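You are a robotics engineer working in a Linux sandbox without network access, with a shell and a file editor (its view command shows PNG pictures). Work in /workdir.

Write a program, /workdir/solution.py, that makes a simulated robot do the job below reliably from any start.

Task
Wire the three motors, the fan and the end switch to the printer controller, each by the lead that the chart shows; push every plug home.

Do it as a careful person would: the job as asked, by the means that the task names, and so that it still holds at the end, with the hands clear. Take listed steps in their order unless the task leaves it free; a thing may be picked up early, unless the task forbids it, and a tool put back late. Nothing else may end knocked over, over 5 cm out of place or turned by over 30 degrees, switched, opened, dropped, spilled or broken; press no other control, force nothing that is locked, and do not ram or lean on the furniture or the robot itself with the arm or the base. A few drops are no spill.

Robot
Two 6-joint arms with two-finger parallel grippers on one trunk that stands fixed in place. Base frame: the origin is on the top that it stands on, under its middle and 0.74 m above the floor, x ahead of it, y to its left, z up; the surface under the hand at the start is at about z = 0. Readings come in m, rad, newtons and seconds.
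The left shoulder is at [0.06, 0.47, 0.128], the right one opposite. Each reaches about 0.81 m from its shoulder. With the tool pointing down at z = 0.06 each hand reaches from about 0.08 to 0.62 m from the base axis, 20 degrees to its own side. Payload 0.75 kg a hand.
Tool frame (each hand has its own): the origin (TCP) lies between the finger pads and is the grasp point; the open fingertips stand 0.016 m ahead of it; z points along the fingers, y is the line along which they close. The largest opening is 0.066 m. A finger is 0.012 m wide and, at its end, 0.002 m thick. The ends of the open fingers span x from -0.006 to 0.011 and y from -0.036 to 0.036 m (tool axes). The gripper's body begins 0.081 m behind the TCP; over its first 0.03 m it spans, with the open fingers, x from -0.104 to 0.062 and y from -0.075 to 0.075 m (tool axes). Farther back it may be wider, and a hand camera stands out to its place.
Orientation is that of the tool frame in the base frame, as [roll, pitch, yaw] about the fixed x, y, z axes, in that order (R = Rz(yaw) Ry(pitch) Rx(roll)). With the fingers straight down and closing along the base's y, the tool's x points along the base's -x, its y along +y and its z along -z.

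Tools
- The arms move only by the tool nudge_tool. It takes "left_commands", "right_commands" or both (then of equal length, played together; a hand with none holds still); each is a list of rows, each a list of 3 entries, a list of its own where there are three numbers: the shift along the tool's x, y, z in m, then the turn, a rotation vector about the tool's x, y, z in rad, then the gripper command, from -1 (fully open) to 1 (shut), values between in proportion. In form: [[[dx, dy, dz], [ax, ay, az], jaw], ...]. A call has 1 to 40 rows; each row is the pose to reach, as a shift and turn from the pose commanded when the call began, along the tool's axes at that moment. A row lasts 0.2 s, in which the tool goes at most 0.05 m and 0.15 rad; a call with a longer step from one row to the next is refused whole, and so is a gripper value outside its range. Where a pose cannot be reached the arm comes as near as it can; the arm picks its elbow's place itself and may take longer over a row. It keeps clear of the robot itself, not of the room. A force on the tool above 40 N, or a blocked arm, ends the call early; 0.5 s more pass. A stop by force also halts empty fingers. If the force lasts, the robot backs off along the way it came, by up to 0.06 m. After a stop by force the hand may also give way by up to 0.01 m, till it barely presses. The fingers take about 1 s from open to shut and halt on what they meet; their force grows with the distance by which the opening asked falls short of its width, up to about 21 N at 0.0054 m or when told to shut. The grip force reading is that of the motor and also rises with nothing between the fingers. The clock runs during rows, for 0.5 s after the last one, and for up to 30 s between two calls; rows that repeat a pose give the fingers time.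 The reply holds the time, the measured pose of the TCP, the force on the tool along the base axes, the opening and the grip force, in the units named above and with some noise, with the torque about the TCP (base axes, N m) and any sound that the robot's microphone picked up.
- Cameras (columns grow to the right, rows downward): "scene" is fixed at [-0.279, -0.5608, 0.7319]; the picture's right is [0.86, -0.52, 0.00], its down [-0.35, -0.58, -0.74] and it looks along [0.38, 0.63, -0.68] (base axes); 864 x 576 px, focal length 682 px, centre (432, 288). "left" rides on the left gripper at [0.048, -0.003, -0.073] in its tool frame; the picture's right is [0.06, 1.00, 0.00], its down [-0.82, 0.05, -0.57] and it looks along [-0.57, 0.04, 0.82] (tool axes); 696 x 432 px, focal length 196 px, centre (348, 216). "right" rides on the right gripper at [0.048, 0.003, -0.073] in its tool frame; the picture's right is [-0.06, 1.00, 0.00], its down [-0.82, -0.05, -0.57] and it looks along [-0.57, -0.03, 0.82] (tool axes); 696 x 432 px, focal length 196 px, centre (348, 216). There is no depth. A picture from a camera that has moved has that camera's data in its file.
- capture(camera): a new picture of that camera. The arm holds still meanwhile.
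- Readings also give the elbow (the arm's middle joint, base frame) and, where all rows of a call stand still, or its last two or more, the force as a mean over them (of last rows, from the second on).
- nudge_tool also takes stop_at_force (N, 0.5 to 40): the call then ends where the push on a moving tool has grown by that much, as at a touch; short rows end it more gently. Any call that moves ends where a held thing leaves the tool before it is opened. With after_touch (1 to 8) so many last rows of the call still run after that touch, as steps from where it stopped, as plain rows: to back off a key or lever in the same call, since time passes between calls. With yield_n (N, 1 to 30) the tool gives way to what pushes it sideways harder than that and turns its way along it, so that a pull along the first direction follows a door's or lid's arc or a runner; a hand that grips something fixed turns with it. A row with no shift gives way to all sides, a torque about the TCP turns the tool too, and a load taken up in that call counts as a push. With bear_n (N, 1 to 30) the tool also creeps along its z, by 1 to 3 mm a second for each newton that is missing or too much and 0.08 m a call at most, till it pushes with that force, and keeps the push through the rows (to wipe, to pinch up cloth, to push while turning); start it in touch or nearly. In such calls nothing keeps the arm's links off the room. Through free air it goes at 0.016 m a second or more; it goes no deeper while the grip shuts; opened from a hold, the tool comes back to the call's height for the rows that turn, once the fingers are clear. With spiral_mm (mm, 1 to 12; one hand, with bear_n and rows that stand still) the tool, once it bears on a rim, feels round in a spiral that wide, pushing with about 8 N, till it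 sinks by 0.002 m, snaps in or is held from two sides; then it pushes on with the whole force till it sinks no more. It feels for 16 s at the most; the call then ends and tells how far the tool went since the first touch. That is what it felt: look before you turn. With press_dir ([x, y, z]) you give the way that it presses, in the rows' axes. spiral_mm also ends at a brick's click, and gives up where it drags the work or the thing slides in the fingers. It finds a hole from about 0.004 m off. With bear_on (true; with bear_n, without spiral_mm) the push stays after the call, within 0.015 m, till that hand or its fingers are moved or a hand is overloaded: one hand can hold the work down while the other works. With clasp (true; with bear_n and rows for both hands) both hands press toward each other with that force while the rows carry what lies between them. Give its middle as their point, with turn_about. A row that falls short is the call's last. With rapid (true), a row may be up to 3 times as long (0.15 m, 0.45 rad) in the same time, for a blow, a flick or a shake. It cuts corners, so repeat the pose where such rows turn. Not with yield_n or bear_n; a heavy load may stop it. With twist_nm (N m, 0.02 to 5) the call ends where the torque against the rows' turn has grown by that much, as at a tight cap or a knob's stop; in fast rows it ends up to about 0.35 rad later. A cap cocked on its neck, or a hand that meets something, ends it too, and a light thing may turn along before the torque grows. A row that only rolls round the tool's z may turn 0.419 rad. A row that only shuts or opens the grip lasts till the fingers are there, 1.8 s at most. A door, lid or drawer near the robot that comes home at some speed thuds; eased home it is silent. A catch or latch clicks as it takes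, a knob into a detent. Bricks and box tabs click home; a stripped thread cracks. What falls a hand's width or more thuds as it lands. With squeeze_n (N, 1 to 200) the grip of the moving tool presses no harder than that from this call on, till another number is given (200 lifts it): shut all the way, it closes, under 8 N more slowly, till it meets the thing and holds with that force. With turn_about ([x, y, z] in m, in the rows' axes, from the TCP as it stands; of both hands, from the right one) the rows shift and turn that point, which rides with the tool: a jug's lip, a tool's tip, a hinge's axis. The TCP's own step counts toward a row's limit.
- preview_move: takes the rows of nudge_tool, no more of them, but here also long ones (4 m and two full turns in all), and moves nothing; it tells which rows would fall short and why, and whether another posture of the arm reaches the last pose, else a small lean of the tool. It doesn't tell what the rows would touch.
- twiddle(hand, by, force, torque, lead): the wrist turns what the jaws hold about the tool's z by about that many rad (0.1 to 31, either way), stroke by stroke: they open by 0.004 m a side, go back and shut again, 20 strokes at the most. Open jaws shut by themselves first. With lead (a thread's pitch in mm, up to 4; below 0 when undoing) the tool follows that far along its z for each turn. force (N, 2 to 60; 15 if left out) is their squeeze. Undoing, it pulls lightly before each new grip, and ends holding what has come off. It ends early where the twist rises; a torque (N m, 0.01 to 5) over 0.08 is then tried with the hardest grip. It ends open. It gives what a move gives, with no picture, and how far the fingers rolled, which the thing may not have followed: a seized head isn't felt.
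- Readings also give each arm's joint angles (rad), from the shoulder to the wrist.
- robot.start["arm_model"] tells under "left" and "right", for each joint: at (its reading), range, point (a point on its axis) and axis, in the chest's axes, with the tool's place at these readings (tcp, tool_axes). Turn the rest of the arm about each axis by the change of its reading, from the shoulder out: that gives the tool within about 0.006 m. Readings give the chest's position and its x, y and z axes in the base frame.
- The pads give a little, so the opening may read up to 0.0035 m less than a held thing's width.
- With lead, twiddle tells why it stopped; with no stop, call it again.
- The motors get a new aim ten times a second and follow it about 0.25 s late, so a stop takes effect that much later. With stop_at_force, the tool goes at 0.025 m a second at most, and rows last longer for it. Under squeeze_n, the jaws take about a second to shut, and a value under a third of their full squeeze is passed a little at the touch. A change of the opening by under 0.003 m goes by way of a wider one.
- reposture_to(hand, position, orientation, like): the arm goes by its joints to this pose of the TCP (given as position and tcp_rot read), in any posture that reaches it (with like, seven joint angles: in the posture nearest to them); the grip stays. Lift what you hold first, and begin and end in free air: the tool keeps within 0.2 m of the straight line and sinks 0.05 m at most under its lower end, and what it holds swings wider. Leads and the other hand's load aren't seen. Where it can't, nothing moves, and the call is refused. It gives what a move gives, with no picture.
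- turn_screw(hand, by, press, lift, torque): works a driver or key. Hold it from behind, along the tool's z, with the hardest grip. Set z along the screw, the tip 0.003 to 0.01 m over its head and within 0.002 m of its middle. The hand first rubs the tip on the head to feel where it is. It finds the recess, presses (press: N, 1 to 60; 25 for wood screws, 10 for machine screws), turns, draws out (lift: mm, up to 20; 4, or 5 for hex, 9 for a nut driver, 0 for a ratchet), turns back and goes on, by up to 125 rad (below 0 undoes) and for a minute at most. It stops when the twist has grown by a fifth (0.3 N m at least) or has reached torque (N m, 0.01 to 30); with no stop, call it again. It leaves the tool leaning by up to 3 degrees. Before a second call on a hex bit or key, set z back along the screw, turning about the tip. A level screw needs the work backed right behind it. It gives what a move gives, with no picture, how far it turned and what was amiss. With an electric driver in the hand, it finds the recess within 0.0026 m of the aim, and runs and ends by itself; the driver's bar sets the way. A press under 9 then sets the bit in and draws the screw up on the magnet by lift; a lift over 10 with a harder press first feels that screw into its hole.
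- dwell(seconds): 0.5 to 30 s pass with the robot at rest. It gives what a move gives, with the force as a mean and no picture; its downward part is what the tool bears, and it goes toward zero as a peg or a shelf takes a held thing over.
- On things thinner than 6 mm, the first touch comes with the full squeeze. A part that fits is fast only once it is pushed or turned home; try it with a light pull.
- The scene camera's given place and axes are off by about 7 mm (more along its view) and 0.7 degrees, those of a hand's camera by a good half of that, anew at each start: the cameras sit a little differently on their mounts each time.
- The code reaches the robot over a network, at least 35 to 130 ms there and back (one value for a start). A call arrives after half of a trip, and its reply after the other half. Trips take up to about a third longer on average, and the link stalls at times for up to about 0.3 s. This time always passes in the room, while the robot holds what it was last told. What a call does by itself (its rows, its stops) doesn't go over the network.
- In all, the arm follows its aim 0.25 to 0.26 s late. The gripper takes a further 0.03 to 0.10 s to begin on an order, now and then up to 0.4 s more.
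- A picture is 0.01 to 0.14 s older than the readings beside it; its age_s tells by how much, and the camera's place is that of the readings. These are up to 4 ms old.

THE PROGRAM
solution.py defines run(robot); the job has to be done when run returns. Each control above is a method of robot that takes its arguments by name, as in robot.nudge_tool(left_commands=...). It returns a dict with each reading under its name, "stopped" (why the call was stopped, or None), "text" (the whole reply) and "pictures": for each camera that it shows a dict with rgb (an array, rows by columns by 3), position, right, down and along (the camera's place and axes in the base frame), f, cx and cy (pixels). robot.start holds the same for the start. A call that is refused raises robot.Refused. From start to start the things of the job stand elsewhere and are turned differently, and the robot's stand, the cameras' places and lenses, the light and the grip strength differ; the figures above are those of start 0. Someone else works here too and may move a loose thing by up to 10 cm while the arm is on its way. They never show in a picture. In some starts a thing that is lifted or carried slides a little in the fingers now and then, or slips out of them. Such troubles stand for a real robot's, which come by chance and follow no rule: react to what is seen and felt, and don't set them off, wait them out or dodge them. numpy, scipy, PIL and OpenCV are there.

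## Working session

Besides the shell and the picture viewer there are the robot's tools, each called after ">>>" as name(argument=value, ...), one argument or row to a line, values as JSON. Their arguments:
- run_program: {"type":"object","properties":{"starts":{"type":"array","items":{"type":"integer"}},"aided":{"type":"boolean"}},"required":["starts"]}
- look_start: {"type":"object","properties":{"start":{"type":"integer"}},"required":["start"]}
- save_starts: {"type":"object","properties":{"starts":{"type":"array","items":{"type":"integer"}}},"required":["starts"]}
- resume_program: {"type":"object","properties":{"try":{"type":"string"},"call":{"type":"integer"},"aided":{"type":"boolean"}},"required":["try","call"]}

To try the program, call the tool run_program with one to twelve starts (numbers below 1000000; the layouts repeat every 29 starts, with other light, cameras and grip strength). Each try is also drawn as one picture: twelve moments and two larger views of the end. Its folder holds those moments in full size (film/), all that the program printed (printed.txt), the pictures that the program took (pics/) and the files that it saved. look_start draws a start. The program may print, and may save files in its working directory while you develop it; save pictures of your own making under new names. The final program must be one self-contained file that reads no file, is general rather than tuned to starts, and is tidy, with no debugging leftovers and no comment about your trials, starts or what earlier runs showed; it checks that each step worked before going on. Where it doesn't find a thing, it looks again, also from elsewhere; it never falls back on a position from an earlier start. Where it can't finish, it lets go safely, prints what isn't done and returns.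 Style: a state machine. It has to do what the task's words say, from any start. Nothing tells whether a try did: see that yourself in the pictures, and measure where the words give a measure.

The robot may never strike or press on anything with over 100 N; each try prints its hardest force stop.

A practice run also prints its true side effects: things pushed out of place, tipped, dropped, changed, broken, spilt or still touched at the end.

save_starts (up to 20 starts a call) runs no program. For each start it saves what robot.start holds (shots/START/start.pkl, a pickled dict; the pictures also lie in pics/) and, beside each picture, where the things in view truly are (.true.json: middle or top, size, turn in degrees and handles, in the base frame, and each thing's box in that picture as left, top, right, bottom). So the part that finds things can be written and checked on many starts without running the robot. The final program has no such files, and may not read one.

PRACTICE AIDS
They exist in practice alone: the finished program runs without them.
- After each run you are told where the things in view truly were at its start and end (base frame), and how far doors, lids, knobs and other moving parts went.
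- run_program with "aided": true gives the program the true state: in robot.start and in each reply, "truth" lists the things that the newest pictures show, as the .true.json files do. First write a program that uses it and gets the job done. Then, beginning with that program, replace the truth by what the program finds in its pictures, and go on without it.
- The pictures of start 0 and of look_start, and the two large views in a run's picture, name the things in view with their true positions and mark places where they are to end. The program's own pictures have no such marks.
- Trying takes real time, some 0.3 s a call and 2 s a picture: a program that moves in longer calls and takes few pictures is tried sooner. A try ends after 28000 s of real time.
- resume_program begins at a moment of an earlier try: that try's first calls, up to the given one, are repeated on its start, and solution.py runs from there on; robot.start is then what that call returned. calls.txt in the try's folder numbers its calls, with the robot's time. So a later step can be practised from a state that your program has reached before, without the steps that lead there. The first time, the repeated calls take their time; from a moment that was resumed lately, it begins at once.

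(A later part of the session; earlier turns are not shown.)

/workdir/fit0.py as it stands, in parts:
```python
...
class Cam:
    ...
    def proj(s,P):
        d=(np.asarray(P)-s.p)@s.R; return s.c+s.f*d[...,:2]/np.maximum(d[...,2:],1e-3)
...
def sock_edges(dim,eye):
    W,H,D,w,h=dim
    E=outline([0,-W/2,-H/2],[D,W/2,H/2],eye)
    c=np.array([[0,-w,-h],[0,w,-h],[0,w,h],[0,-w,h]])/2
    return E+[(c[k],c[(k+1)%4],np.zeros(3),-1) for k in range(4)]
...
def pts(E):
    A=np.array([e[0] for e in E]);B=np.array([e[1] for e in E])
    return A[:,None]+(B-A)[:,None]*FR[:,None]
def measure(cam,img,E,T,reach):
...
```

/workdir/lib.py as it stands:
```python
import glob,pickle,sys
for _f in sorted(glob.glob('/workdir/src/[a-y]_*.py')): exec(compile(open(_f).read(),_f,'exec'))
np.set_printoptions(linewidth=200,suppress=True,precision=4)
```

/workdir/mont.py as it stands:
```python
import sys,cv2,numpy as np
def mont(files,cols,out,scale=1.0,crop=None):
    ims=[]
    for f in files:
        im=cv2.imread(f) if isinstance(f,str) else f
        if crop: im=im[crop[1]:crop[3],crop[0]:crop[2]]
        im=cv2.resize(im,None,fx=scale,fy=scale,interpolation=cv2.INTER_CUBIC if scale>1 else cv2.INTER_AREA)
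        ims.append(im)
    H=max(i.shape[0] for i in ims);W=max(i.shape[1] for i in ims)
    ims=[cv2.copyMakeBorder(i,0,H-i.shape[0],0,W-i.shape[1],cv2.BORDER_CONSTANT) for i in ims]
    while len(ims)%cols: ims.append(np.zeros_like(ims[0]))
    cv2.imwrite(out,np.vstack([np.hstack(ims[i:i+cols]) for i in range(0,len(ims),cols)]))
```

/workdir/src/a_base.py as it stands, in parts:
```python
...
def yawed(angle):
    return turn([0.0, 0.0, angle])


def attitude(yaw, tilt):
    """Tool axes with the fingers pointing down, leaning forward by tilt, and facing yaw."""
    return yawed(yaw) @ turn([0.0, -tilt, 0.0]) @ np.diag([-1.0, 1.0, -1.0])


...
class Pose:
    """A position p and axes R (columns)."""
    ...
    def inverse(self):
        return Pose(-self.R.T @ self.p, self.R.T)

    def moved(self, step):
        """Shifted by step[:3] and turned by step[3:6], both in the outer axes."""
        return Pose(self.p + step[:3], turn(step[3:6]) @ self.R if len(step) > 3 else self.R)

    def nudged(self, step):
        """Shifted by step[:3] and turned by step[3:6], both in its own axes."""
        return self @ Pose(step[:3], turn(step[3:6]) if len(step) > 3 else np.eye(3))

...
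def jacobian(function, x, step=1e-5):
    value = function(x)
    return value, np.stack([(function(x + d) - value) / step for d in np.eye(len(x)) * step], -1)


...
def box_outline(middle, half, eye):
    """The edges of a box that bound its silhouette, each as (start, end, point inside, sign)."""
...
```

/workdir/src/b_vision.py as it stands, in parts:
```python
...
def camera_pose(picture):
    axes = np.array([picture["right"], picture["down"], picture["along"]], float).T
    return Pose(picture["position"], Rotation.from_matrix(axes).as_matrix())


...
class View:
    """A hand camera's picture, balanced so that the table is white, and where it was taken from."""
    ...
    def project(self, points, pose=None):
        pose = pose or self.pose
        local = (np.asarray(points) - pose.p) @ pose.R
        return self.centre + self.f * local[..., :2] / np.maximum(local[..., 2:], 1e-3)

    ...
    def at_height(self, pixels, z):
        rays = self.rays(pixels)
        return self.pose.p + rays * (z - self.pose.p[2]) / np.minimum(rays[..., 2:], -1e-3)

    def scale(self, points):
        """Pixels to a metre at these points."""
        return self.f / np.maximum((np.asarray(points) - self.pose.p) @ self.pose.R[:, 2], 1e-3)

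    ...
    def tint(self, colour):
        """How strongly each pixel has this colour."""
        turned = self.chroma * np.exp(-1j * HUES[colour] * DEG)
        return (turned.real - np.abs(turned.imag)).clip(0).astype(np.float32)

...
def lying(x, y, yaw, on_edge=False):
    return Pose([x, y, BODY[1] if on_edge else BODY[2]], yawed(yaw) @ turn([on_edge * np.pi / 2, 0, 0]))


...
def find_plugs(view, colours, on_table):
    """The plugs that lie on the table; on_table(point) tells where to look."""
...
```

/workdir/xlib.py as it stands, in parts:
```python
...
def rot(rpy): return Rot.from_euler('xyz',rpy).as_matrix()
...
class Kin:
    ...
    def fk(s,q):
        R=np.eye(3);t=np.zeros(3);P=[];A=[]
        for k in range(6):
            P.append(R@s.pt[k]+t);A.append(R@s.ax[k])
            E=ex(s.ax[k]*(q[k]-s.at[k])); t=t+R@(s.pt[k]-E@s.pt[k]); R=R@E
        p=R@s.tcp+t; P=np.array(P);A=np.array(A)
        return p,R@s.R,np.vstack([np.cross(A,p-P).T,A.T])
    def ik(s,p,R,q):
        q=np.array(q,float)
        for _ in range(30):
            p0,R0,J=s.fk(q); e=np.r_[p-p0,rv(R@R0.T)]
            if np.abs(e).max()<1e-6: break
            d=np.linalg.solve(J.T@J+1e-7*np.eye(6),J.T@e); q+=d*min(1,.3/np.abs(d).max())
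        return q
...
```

```bash
cd /workdir; cat > an4.py <<'E'
from lib import *
import fit0
from scipy.optimize import least_squares
O=pickle.load(open('an3.pkl','rb'))
types={'motor':[0,1,2,3,4,7],'stop':[5,9],'fan':[6,8]}
for s,(rec,SS,x) in O.items():
  for name,idx in types.items():
    dim=np.array([.0215,.015,.009,{'motor':.0125,'stop':.01,'fan':.008}[name],.006]); cams=[]
    for r in rec:
        c=fit0.Cam(r['pic']); c.p=r['true'].p; c.R=r['true'].R
        cams+=[(c,SS[i]) for i in r['si'] if i in idx and np.linalg.norm(SS[i]-c.p)<.2]
    for it in range(3):
        M=[(c,S,fit0.measure(c,c.g,fit0.sock_edges(dim,c.p-S),lambda P:P+S,2)) for c,S in cams]
        def res(d):
            out=[]
            for c,S,(uv,n,pk,ln) in M:
                e=((c.proj(fit0.pts(fit0.sock_edges(d,c.p-S))+S)-uv)*n[:,None]).sum(-1)+d[5]*0 if 0 else ((c.proj(fit0.pts(fit0.sock_edges(d[:5],c.p-S))+S)-uv)*n[:,None]).sum(-1)+d[5]*1e3
                out.append((e*(pk>25)).ravel())
            return np.concatenate(out)
        f=least_squares(res,np.r_[dim,0],loss='cauchy',f_scale=.3,x_scale=.001,max_nfev=6); dim=f.x[:5]
    print(s,name,len(cams),f.x*1e3,np.median(np.abs(f.fun)).round(3))
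  # plugs
  M=[];
  for r in rec[::2]:
    v=View(r['pic'],r['true'])
    for p in find_plugs(v,HUES,lambda g:(g[...,0]<.285)&(g[...,0]>-.05)&(np.abs(g[...,1])<.6)):
        if p.score>.7 and np.linalg.norm(p.pose.p-v.pose.p)<.2:
            c=fit0.Cam(r['pic']); c.p=v.pose.p;c.R=v.pose.R
            pose=lying(*p.pose.p[:2],p.pose.yaw); eye=pose.inverse()(c.p)
            M.append((c,pose,eye,fit0.measure(c,v.tint(p.colour),box_outline(np.zeros(3),BODY,eye),p.pose,2),p.pose.p[2]))
  def res(d):
    out=[]
    for k,(c,pose,eye,(uv,n,pk,ln),z) in enumerate(M):
        q=pose.nudged([d[5+3*k],d[6+3*k],d[4],0,0,d[7+3*k]*100])
        P=fit0.pts(box_outline(np.zeros(3),BODY,eye))*d[:3]/BODY
        out.append((((c.proj(q(P))-uv)*n[:,None]).sum(-1)+d[3]*1e3)[:,[0,3]].ravel())
    return np.concatenate(out)
  M=M[:20]
  f=least_squares(res,np.r_[BODY,0,0,np.zeros(3*len(M))],loss='cauchy',f_scale=.3,x_scale=.001,max_nfev=10)
  print(s,'plug',len(M),f.x[:5]*1e3,np.median(np.abs(f.fun)).round(3),'z',np.percentile([m[4] for m in M],[10,50,90])*1e3)
E
time OMP_NUM_THREADS=1 python3 an4.py
```

```text
0 motor 35 [21.9752 15.7994  6.4049 13.4283  6.1368 -0.1507] 0.142
0 stop 12 [22.2289 15.8428  6.4596 10.7477  5.9443 -0.2879] 0.164
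0 fan 9 [22.2726 15.9345  6.6093  8.026   5.6352 -0.3701] 0.148
0 plug 20 [12.1381  8.1581  5.9214 -0.4379 -4.3254] 0.166 z [-0.87    1.0083  2.4758]
1 motor 52 [21.9356 15.6797  6.3429 13.5682  6.1799  0.072 ] 0.16
1 stop 18 [21.9082 15.601   6.4414 11.0389  6.2358  0.0928] 0.165
1 fan 19 [21.8606 15.7237  6.3171  8.4983  6.1359  0.0522] 0.148
1 plug 20 [12.2468  8.0666  5.9013 -0.5804 -3.8262] 0.189 z [-0.2813  1.2896  3.6091]
6 motor 42 [21.9793 15.6508  6.437  13.4056  6.116  -0.1334] 0.147
6 stop 8 [22.3453 15.9783  6.6675 10.418   5.5505 -0.3808] 0.131
6 fan 7 [21.9835 15.4705  6.5923  8.4737  6.1084 -0.0604] 0.154
6 plug 20 [11.987   7.8196  5.6207  0.0515 -4.4407] 0.217 z [-1.4179  0.8469  3.2312]
9 motor 51 [21.8947 15.7861  6.374  13.6106  5.9885  0.242 ] 0.185
9 stop 7 [22.6601 16.5444  6.7124  9.9703  5.03   -0.4157] 0.276
9 fan 6 [22.1931 15.3432  6.8098  8.3691  5.6681  0.0317] 0.311
9 plug 20 [12.3717  8.4651  6.1233 -1.1203 -4.9028] 0.273 z [-1.1584  0.052   3.3129]
real	1m55.984s
user	1m52.341s
sys	0m3.453s
```

```bash
cd /workdir; cat > an5.py <<'E'
from lib import *
import fit0
from scipy.optimize import least_squares
from mont import mont
O=pickle.load(open('an3.pkl','rb')); ims=[]
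for s,(rec,SS,x) in O.items():
  M=[];
  for r in rec[::2]:
    v=View(r['pic'],r['true'])
    for p in find_plugs(v,HUES,lambda g:(g[...,0]<.285)&(g[...,0]>-.05)&(np.abs(g[...,1])<.6)):
        if p.score>.7:
            c=fit0.Cam(r['pic']); c.p=v.pose.p;c.R=v.pose.R
            g=v.at_height(v.project(p.pose.p),.006)
            pose=lying(*g[:2],p.pose.yaw); eye=pose.inverse()(c.p)
            M.append((c,pose,eye,fit0.measure(c,v.tint(p.colour),box_outline(np.zeros(3),BODY,eye),p.pose,2),p.colour,v))
  def res(d):
    out=[]
    for k,(c,pose,eye,(uv,n,pk,ln),z,v) in enumerate(M):
        q=pose.nudged([d[4+3*k],d[5+3*k],0,0,0,d[6+3*k]*100])
        P=fit0.pts(box_outline(np.zeros(3),BODY,eye))*d[:3]/BODY
        out.append((((c.proj(q(P))-uv)*n[:,None]).sum(-1)+d[3]*1e3)[:,[0,3]].ravel())
    return np.concatenate(out)
  M=M[:30]
  f=least_squares(res,np.r_[BODY,0,np.zeros(3*len(M))],loss='cauchy',f_scale=.3,x_scale=.001,max_nfev=20)
  print(s,'plug',len(M),f.x[:4]*1e3,np.median(np.abs(f.fun)).round(3))
  for k in np.argsort([-m[5].scale(m[1].p) for m in M])[:3]:
    c,pose,eye,_,col,v=M[k]; d=f.x; q=pose.nudged([d[4+3*k],d[5+3*k],0,0,0,d[6+3*k]*100])
    m=v.project(q.p).astype(int); Z=4
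    im=cv2.warpAffine(c.rgb[...,::-1].copy(),np.array([[Z,0,220-m[0]*Z+Z/2],[0,Z,220-m[1]*Z+Z/2]],float),(440,440),flags=cv2.INTER_CUBIC)
    for mid,half in ((np.zeros(3),BODY),(np.array([.016,0,0]),np.array([.004,{'yellow':.0038,'purple':.005}.get(col,.0063),.0026]))):
      for a,b,_,_ in box_outline(mid,half,eye):
        e=((v.project(q([a,b]))-m)*Z+220).astype(int); cv2.line(im,tuple(e[0]),tuple(e[1]),(255,255,0),1)
    ims.append(im)
mont(ims,4,'v/a.png')
E
time OMP_NUM_THREADS=1 python3 an5.py
```

```text
0 plug 30 [11.621   7.6874  5.4796 -0.093 ] 0.122
1 plug 30 [11.6706  7.6892  5.4589 -0.1677] 0.126
6 plug 30 [11.6184  7.6014  5.393   0.0294] 0.149
9 plug 30 [11.7565  7.7005  5.4321 -0.416 ] 0.187
real	2m20.220s
user	2m17.284s
sys	0m2.768s
```

View /workdir/v/a.png

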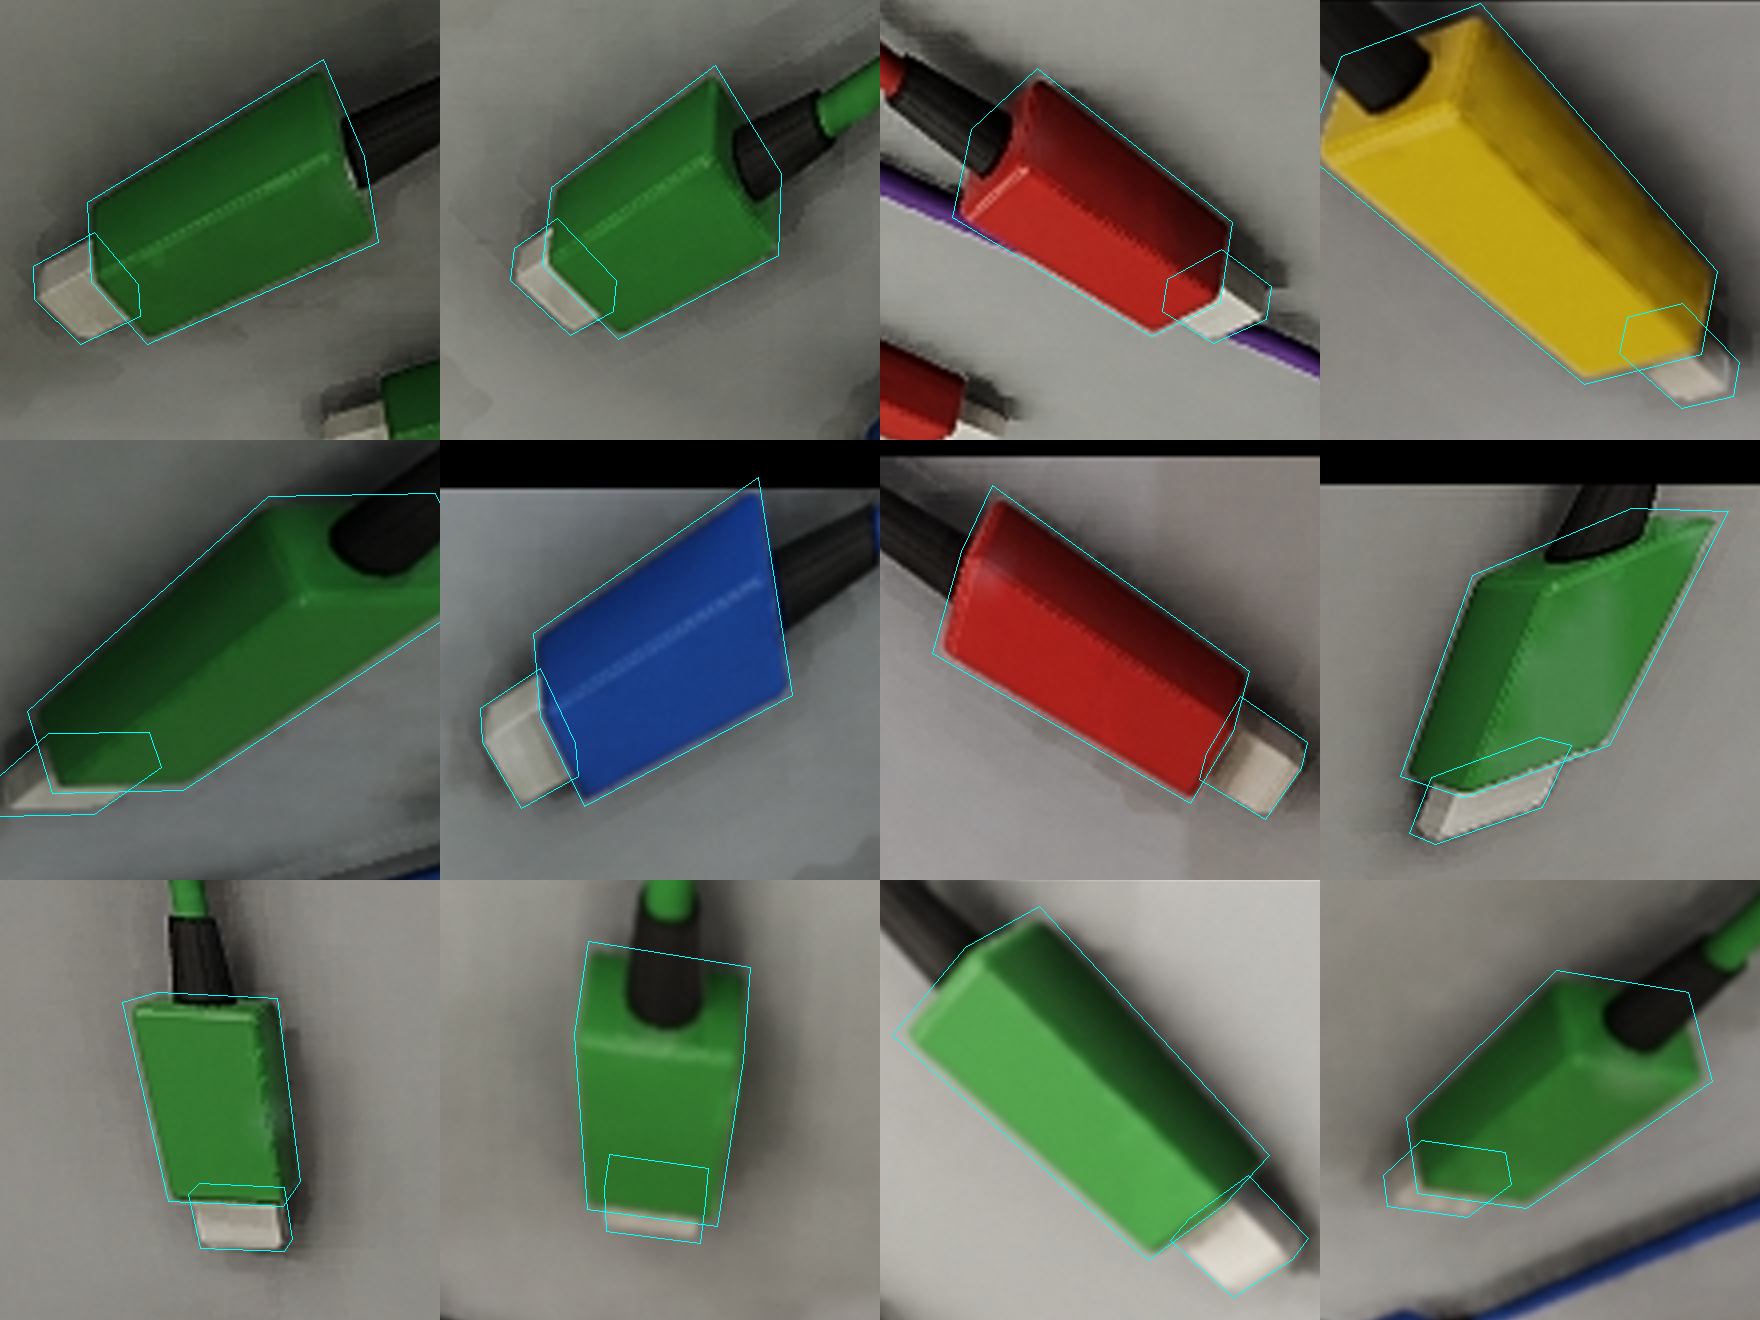

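```bash
cd /workdir; cat > an6.py <<'E'
from lib import *
from xlib import Kin
st=pickle.load(open('shots/0/start.pkl','rb')); k=Kin(st,'left')
print(k.pt,k.tcp)
def ok(p,R):
    q=k.ik(np.array(p),R,k.at); p1,R1,J=k.fk(q)
    return np.linalg.norm(p1-p)<1e-4 and np.all(q>k.rng[:,0]+.03) and np.all(q<k.rng[:,1]-.03) ,q
for x,z in ((.265,.042),(.2,.017),(.2,.07),(.14,.017),(.08,.017)):
  for t in (0,15,25):
   o=[]
   for yaw in (-30,0,30):
    ys=[y for y in np.arange(-.25,.56,.02) if ok([x,y,z],attitude(yaw*DEG,t*DEG))[0]]
    o.append((round(float(min(ys)),2),round(float(max(ys)),2),len(ys)) if ys else None)
   print(x,z,t,o)
for y in (.3,.1,0,-.05,-.08,-.1):
    g,q=ok([.265,y,.042],attitude(0,20*DEG)); J=k.fk(q)[2]; print(y,q, 'dq per mm fwd',np.linalg.solve(J,[1,0,0,0,0,0]),'lever z',J[2,:3])
E
OMP_NUM_THREADS=1 python3 an6.py
```

```text
[[0.0598 0.4701 0.0801]
 [0.0598 0.4701 0.1281]
 [0.1352 0.3364 0.3926]
 [0.2291 0.1696 0.4507]
 [0.2761 0.0862 0.4797]
 [0.2752 0.0875 0.3749]] [0.2745 0.0887 0.28  ]
0.265 0.042 0 [(-0.07, 0.55, 32), (-0.07, 0.55, 32), (-0.07, 0.55, 32)]
0.265 0.042 15 [(-0.13, 0.55, 35), (-0.09, 0.55, 33), (-0.07, 0.55, 32)]
0.265 0.042 25 [(-0.15, 0.55, 36), (-0.11, 0.55, 34), (-0.07, 0.55, 32)]
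0.2 0.017 0 [(-0.11, 0.55, 34), (-0.11, 0.55, 34), (-0.11, 0.55, 34)]
0.2 0.017 15 [(-0.13, 0.55, 35), (-0.11, 0.55, 34), (-0.09, 0.55, 33)]
0.2 0.017 25 [(-0.15, 0.55, 36), (-0.11, 0.55, 34), (-0.07, 0.55, 32)]
0.2 0.07 0 [(-0.09, 0.55, 33), (-0.09, 0.55, 33), (-0.09, 0.55, 33)]
0.2 0.07 15 [(-0.13, 0.55, 35), (-0.11, 0.55, 34), (-0.07, 0.55, 32)]
0.2 0.07 25 [(-0.15, 0.55, 36), (-0.11, 0.55, 34), (-0.07, 0.55, 32)]
0.14 0.017 0 [(-0.11, 0.55, 34), (-0.11, 0.55, 34), (-0.11, 0.55, 34)]
0.14 0.017 15 [(-0.15, 0.55, 36), (-0.11, 0.55, 34), (-0.09, 0.55, 33)]
0.14 0.017 25 [(-0.17, 0.55, 34), (-0.13, 0.55, 32), (-0.07, 0.55, 29)]
0.08 0.017 0 [(-0.11, 0.55, 34), (-0.11, 0.55, 34), (-0.11, 0.55, 34)]
0.08 0.017 15 [(-0.15, 0.55, 33), (-0.11, 0.55, 30), (-0.09, 0.47, 29)]
0.08 0.017 25 [(-0.17, 0.41, 30), (-0.11, 0.45, 29), (-0.07, 0.47, 28)]
0.3 [ 0.8931 -0.2005  2.52   -0.4553  0.6491  1.2333] dq per mm fwd [-3.5663  2.0595 -2.046   0.6574 -1.1608 -3.8725] lever z [-0.     -0.2612 -0.2626]
0.1 [ 1.2166  0.3003  1.8622 -0.4213  0.8987  1.4669] dq per mm fwd [-2.3764  0.9462 -1.4994  0.2867 -0.3019 -2.5893] lever z [-0.     -0.4183 -0.2727]
0 [ 1.2876  0.5769  1.3958 -0.3769  1.0978  1.4477] dq per mm fwd [-1.9607  0.9032 -1.6015  0.2232 -0.0148 -2.1735] lever z [-0.     -0.5088 -0.2952]
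-0.05 [ 1.3136  0.7496  1.0822 -0.3567  1.2382  1.4178] dq per mm fwd [-1.798   1.0384 -1.9266  0.2055  0.2258 -2.0503] lever z [-0.     -0.5552 -0.3073]
-0.08 [ 1.3271  0.885   0.8273 -0.3459  1.3549  1.388 ] dq per mm fwd [-1.7117  1.325  -2.5288  0.1977  0.558  -2.0499] lever z [-0.     -0.5834 -0.3135]
-0.1 [ 1.3353  1.016   0.5741 -0.3399  1.4727  1.3543] dq per mm fwd [-1.6583  2.068  -4.042   0.1865  1.3083 -2.232 ] lever z [-0.     -0.6023 -0.3159]
```

```bash
cd /workdir; cat > an7.py <<'E'
from lib import *
from xlib import Kin,rot
st=pickle.load(open('shots/0/start.pkl','rb')); k=Kin(st,'left')
mount=Pose(st['left_position'],rot(st['left_tcp_rot'])).inverse()@camera_pose(st['pictures']['left'])
D=pickle.load(open('an1.pkl','rb'))
occ=np.zeros((432,696),bool)
for s in D:
    g=np.array([r['pic']['rgb'].mean(2) for r in D[s][1] if r['h']=='left']); occ|=np.percentile(g,85,axis=0)<75
occ=cv2.dilate(occ.astype(np.uint8),np.ones((13,13))); occ[240:,:290]=1; occ[240:,410:]=1
S=np.stack([np.full(10,.288),ROW,np.full(10,.03)],1)
def geo(p,R):
    q=k.ik(np.array(p),R,k.at); p1,R1,J=k.fk(q)
    if np.linalg.norm(p1-p)>1e-4 or np.any(q<k.rng[:,0]+.05) or np.any(q>k.rng[:,1]-.05) or abs(q[4])<.25: return None
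    return Pose(p,R),J
def cam(T,J,x): return T.moved(J@x[:6]).nudged(x[6:12])@mount
def pix(T,J,x):
    c=cam(T,J,x); l=(Pose(x[12:14].tolist()+[0],yawed(x[14]))(S)-c.p)@c.R
    return np.array([348,216])+196*l[:,:2]/l[:,2:]
def info(T,J):
    uv,G=jacobian(lambda x:pix(T,J,x),np.zeros(15)); c=cam(T,J,np.zeros(15)); d=S-c.p; z=d@c.R[:,2]
    area=.01*.006*(196/z)**3*np.abs(d[:,0])/196
    ok=[i for i in range(10) if z[i]>.03 and 15<uv[i,0]<680 and 15<uv[i,1]<420 and not occ[int(uv[i,1]),int(uv[i,0])] and area[i]>22 and d[i,0]/np.linalg.norm(d[i])>.45]
    G=G[ok].reshape(-1,15); return G.T@G/.2**2,len(ok)
rng=np.random.default_rng(0); C=[]
while len(C)<1500:
    a=(round(rng.uniform(.12,.25),2),round(rng.uniform(-.05,.42),2),round(rng.uniform(.07,.2),2),5*round(rng.uniform(-45,45)/5),5*round(rng.uniform(0,50)/5))
    R=attitude(a[3]*DEG,a[4]*DEG); g=geo(a[:3],R)
    if g is None: continue
    w=np.array(a[:3])-.2*R[:,2]
    if np.hypot(*w[:2])<.14 or np.hypot(w[0]-.06,w[1]-.47)<.16: continue
    I,n=info(*g)
    if n>=3: C.append((a,I,n))
W=[]
for p,yaw in (([.265,.27,.04],0),([.265,.1,.04],0),([.265,-.03,.04],0),([.2,.35,.017],-30),([.12,.25,.017],30),([.2,0,.017],20),([.15,.1,.017],-30)):
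    T,J=geo(p,attitude(yaw*DEG,20*DEG))
    def f(x):
        P=Pose(x[12:14].tolist()+[0],yawed(x[14])).inverse()@cam(T,J,x)@mount.inverse(); return T.to(P)
    W.append(jacobian(f,np.zeros(15))[1]/np.array([.001]*3+[DEG]*3)[:,None])
W=np.array(W); sig=np.array([.02,.008,.008,.04,.03,.04]+[.005]*3+[.005]*3+[.05,.2,.05])
def cost(H): return np.einsum('kij,jl,kil->ki',W,np.linalg.inv(H),W)
H0=np.diag(sig**-2.); first=info(*geo([.22,.13,.12],attitude(-12*DEG,45*DEG))); print(first[1]); H0+=first[0]
for N in (3,4,5):
    sel=[]
    for it in range(3*N):
        if len(sel)==N: sel.pop(0)
        H=H0+sum(C[i][1] for i in sel); sel.append(int(np.argmin([cost(H+c[1]).sum() for c in C])))
    print(N,[(C[i][0],C[i][2]) for i in sel]); print(np.sqrt(cost(H0+sum(C[i][1] for i in sel))).max(0))
E
OMP_NUM_THREADS=1 python3 an7.py
```

```text
7
3 [((0.24, -0.01, 0.15, 20, 30), 6), ((0.16, 0.1, 0.08, -40, 0), 6), ((0.22, 0.16, 0.09, 45, 20), 4)]
[0.2139 0.1252 0.1257 0.0432 0.0572 0.0294]
4 [((0.21, -0.03, 0.14, 20, 15), 5), ((0.16, 0.1, 0.08, -40, 0), 6), ((0.25, 0.24, 0.1, 25, 20), 3), ((0.25, 0.0, 0.08, 40, 45), 5)]
[0.1338 0.1153 0.0921 0.0262 0.0393 0.0231]
5 [((0.21, -0.03, 0.14, 20, 15), 5), ((0.25, 0.0, 0.08, 40, 45), 5), ((0.25, 0.24, 0.1, 25, 20), 3), ((0.25, -0.01, 0.08, -40, 45), 5), ((0.16, 0.1, 0.08, -40, 0), 6)]
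[0.1205 0.1056 0.0771 0.0217 0.0341 0.0211]
```

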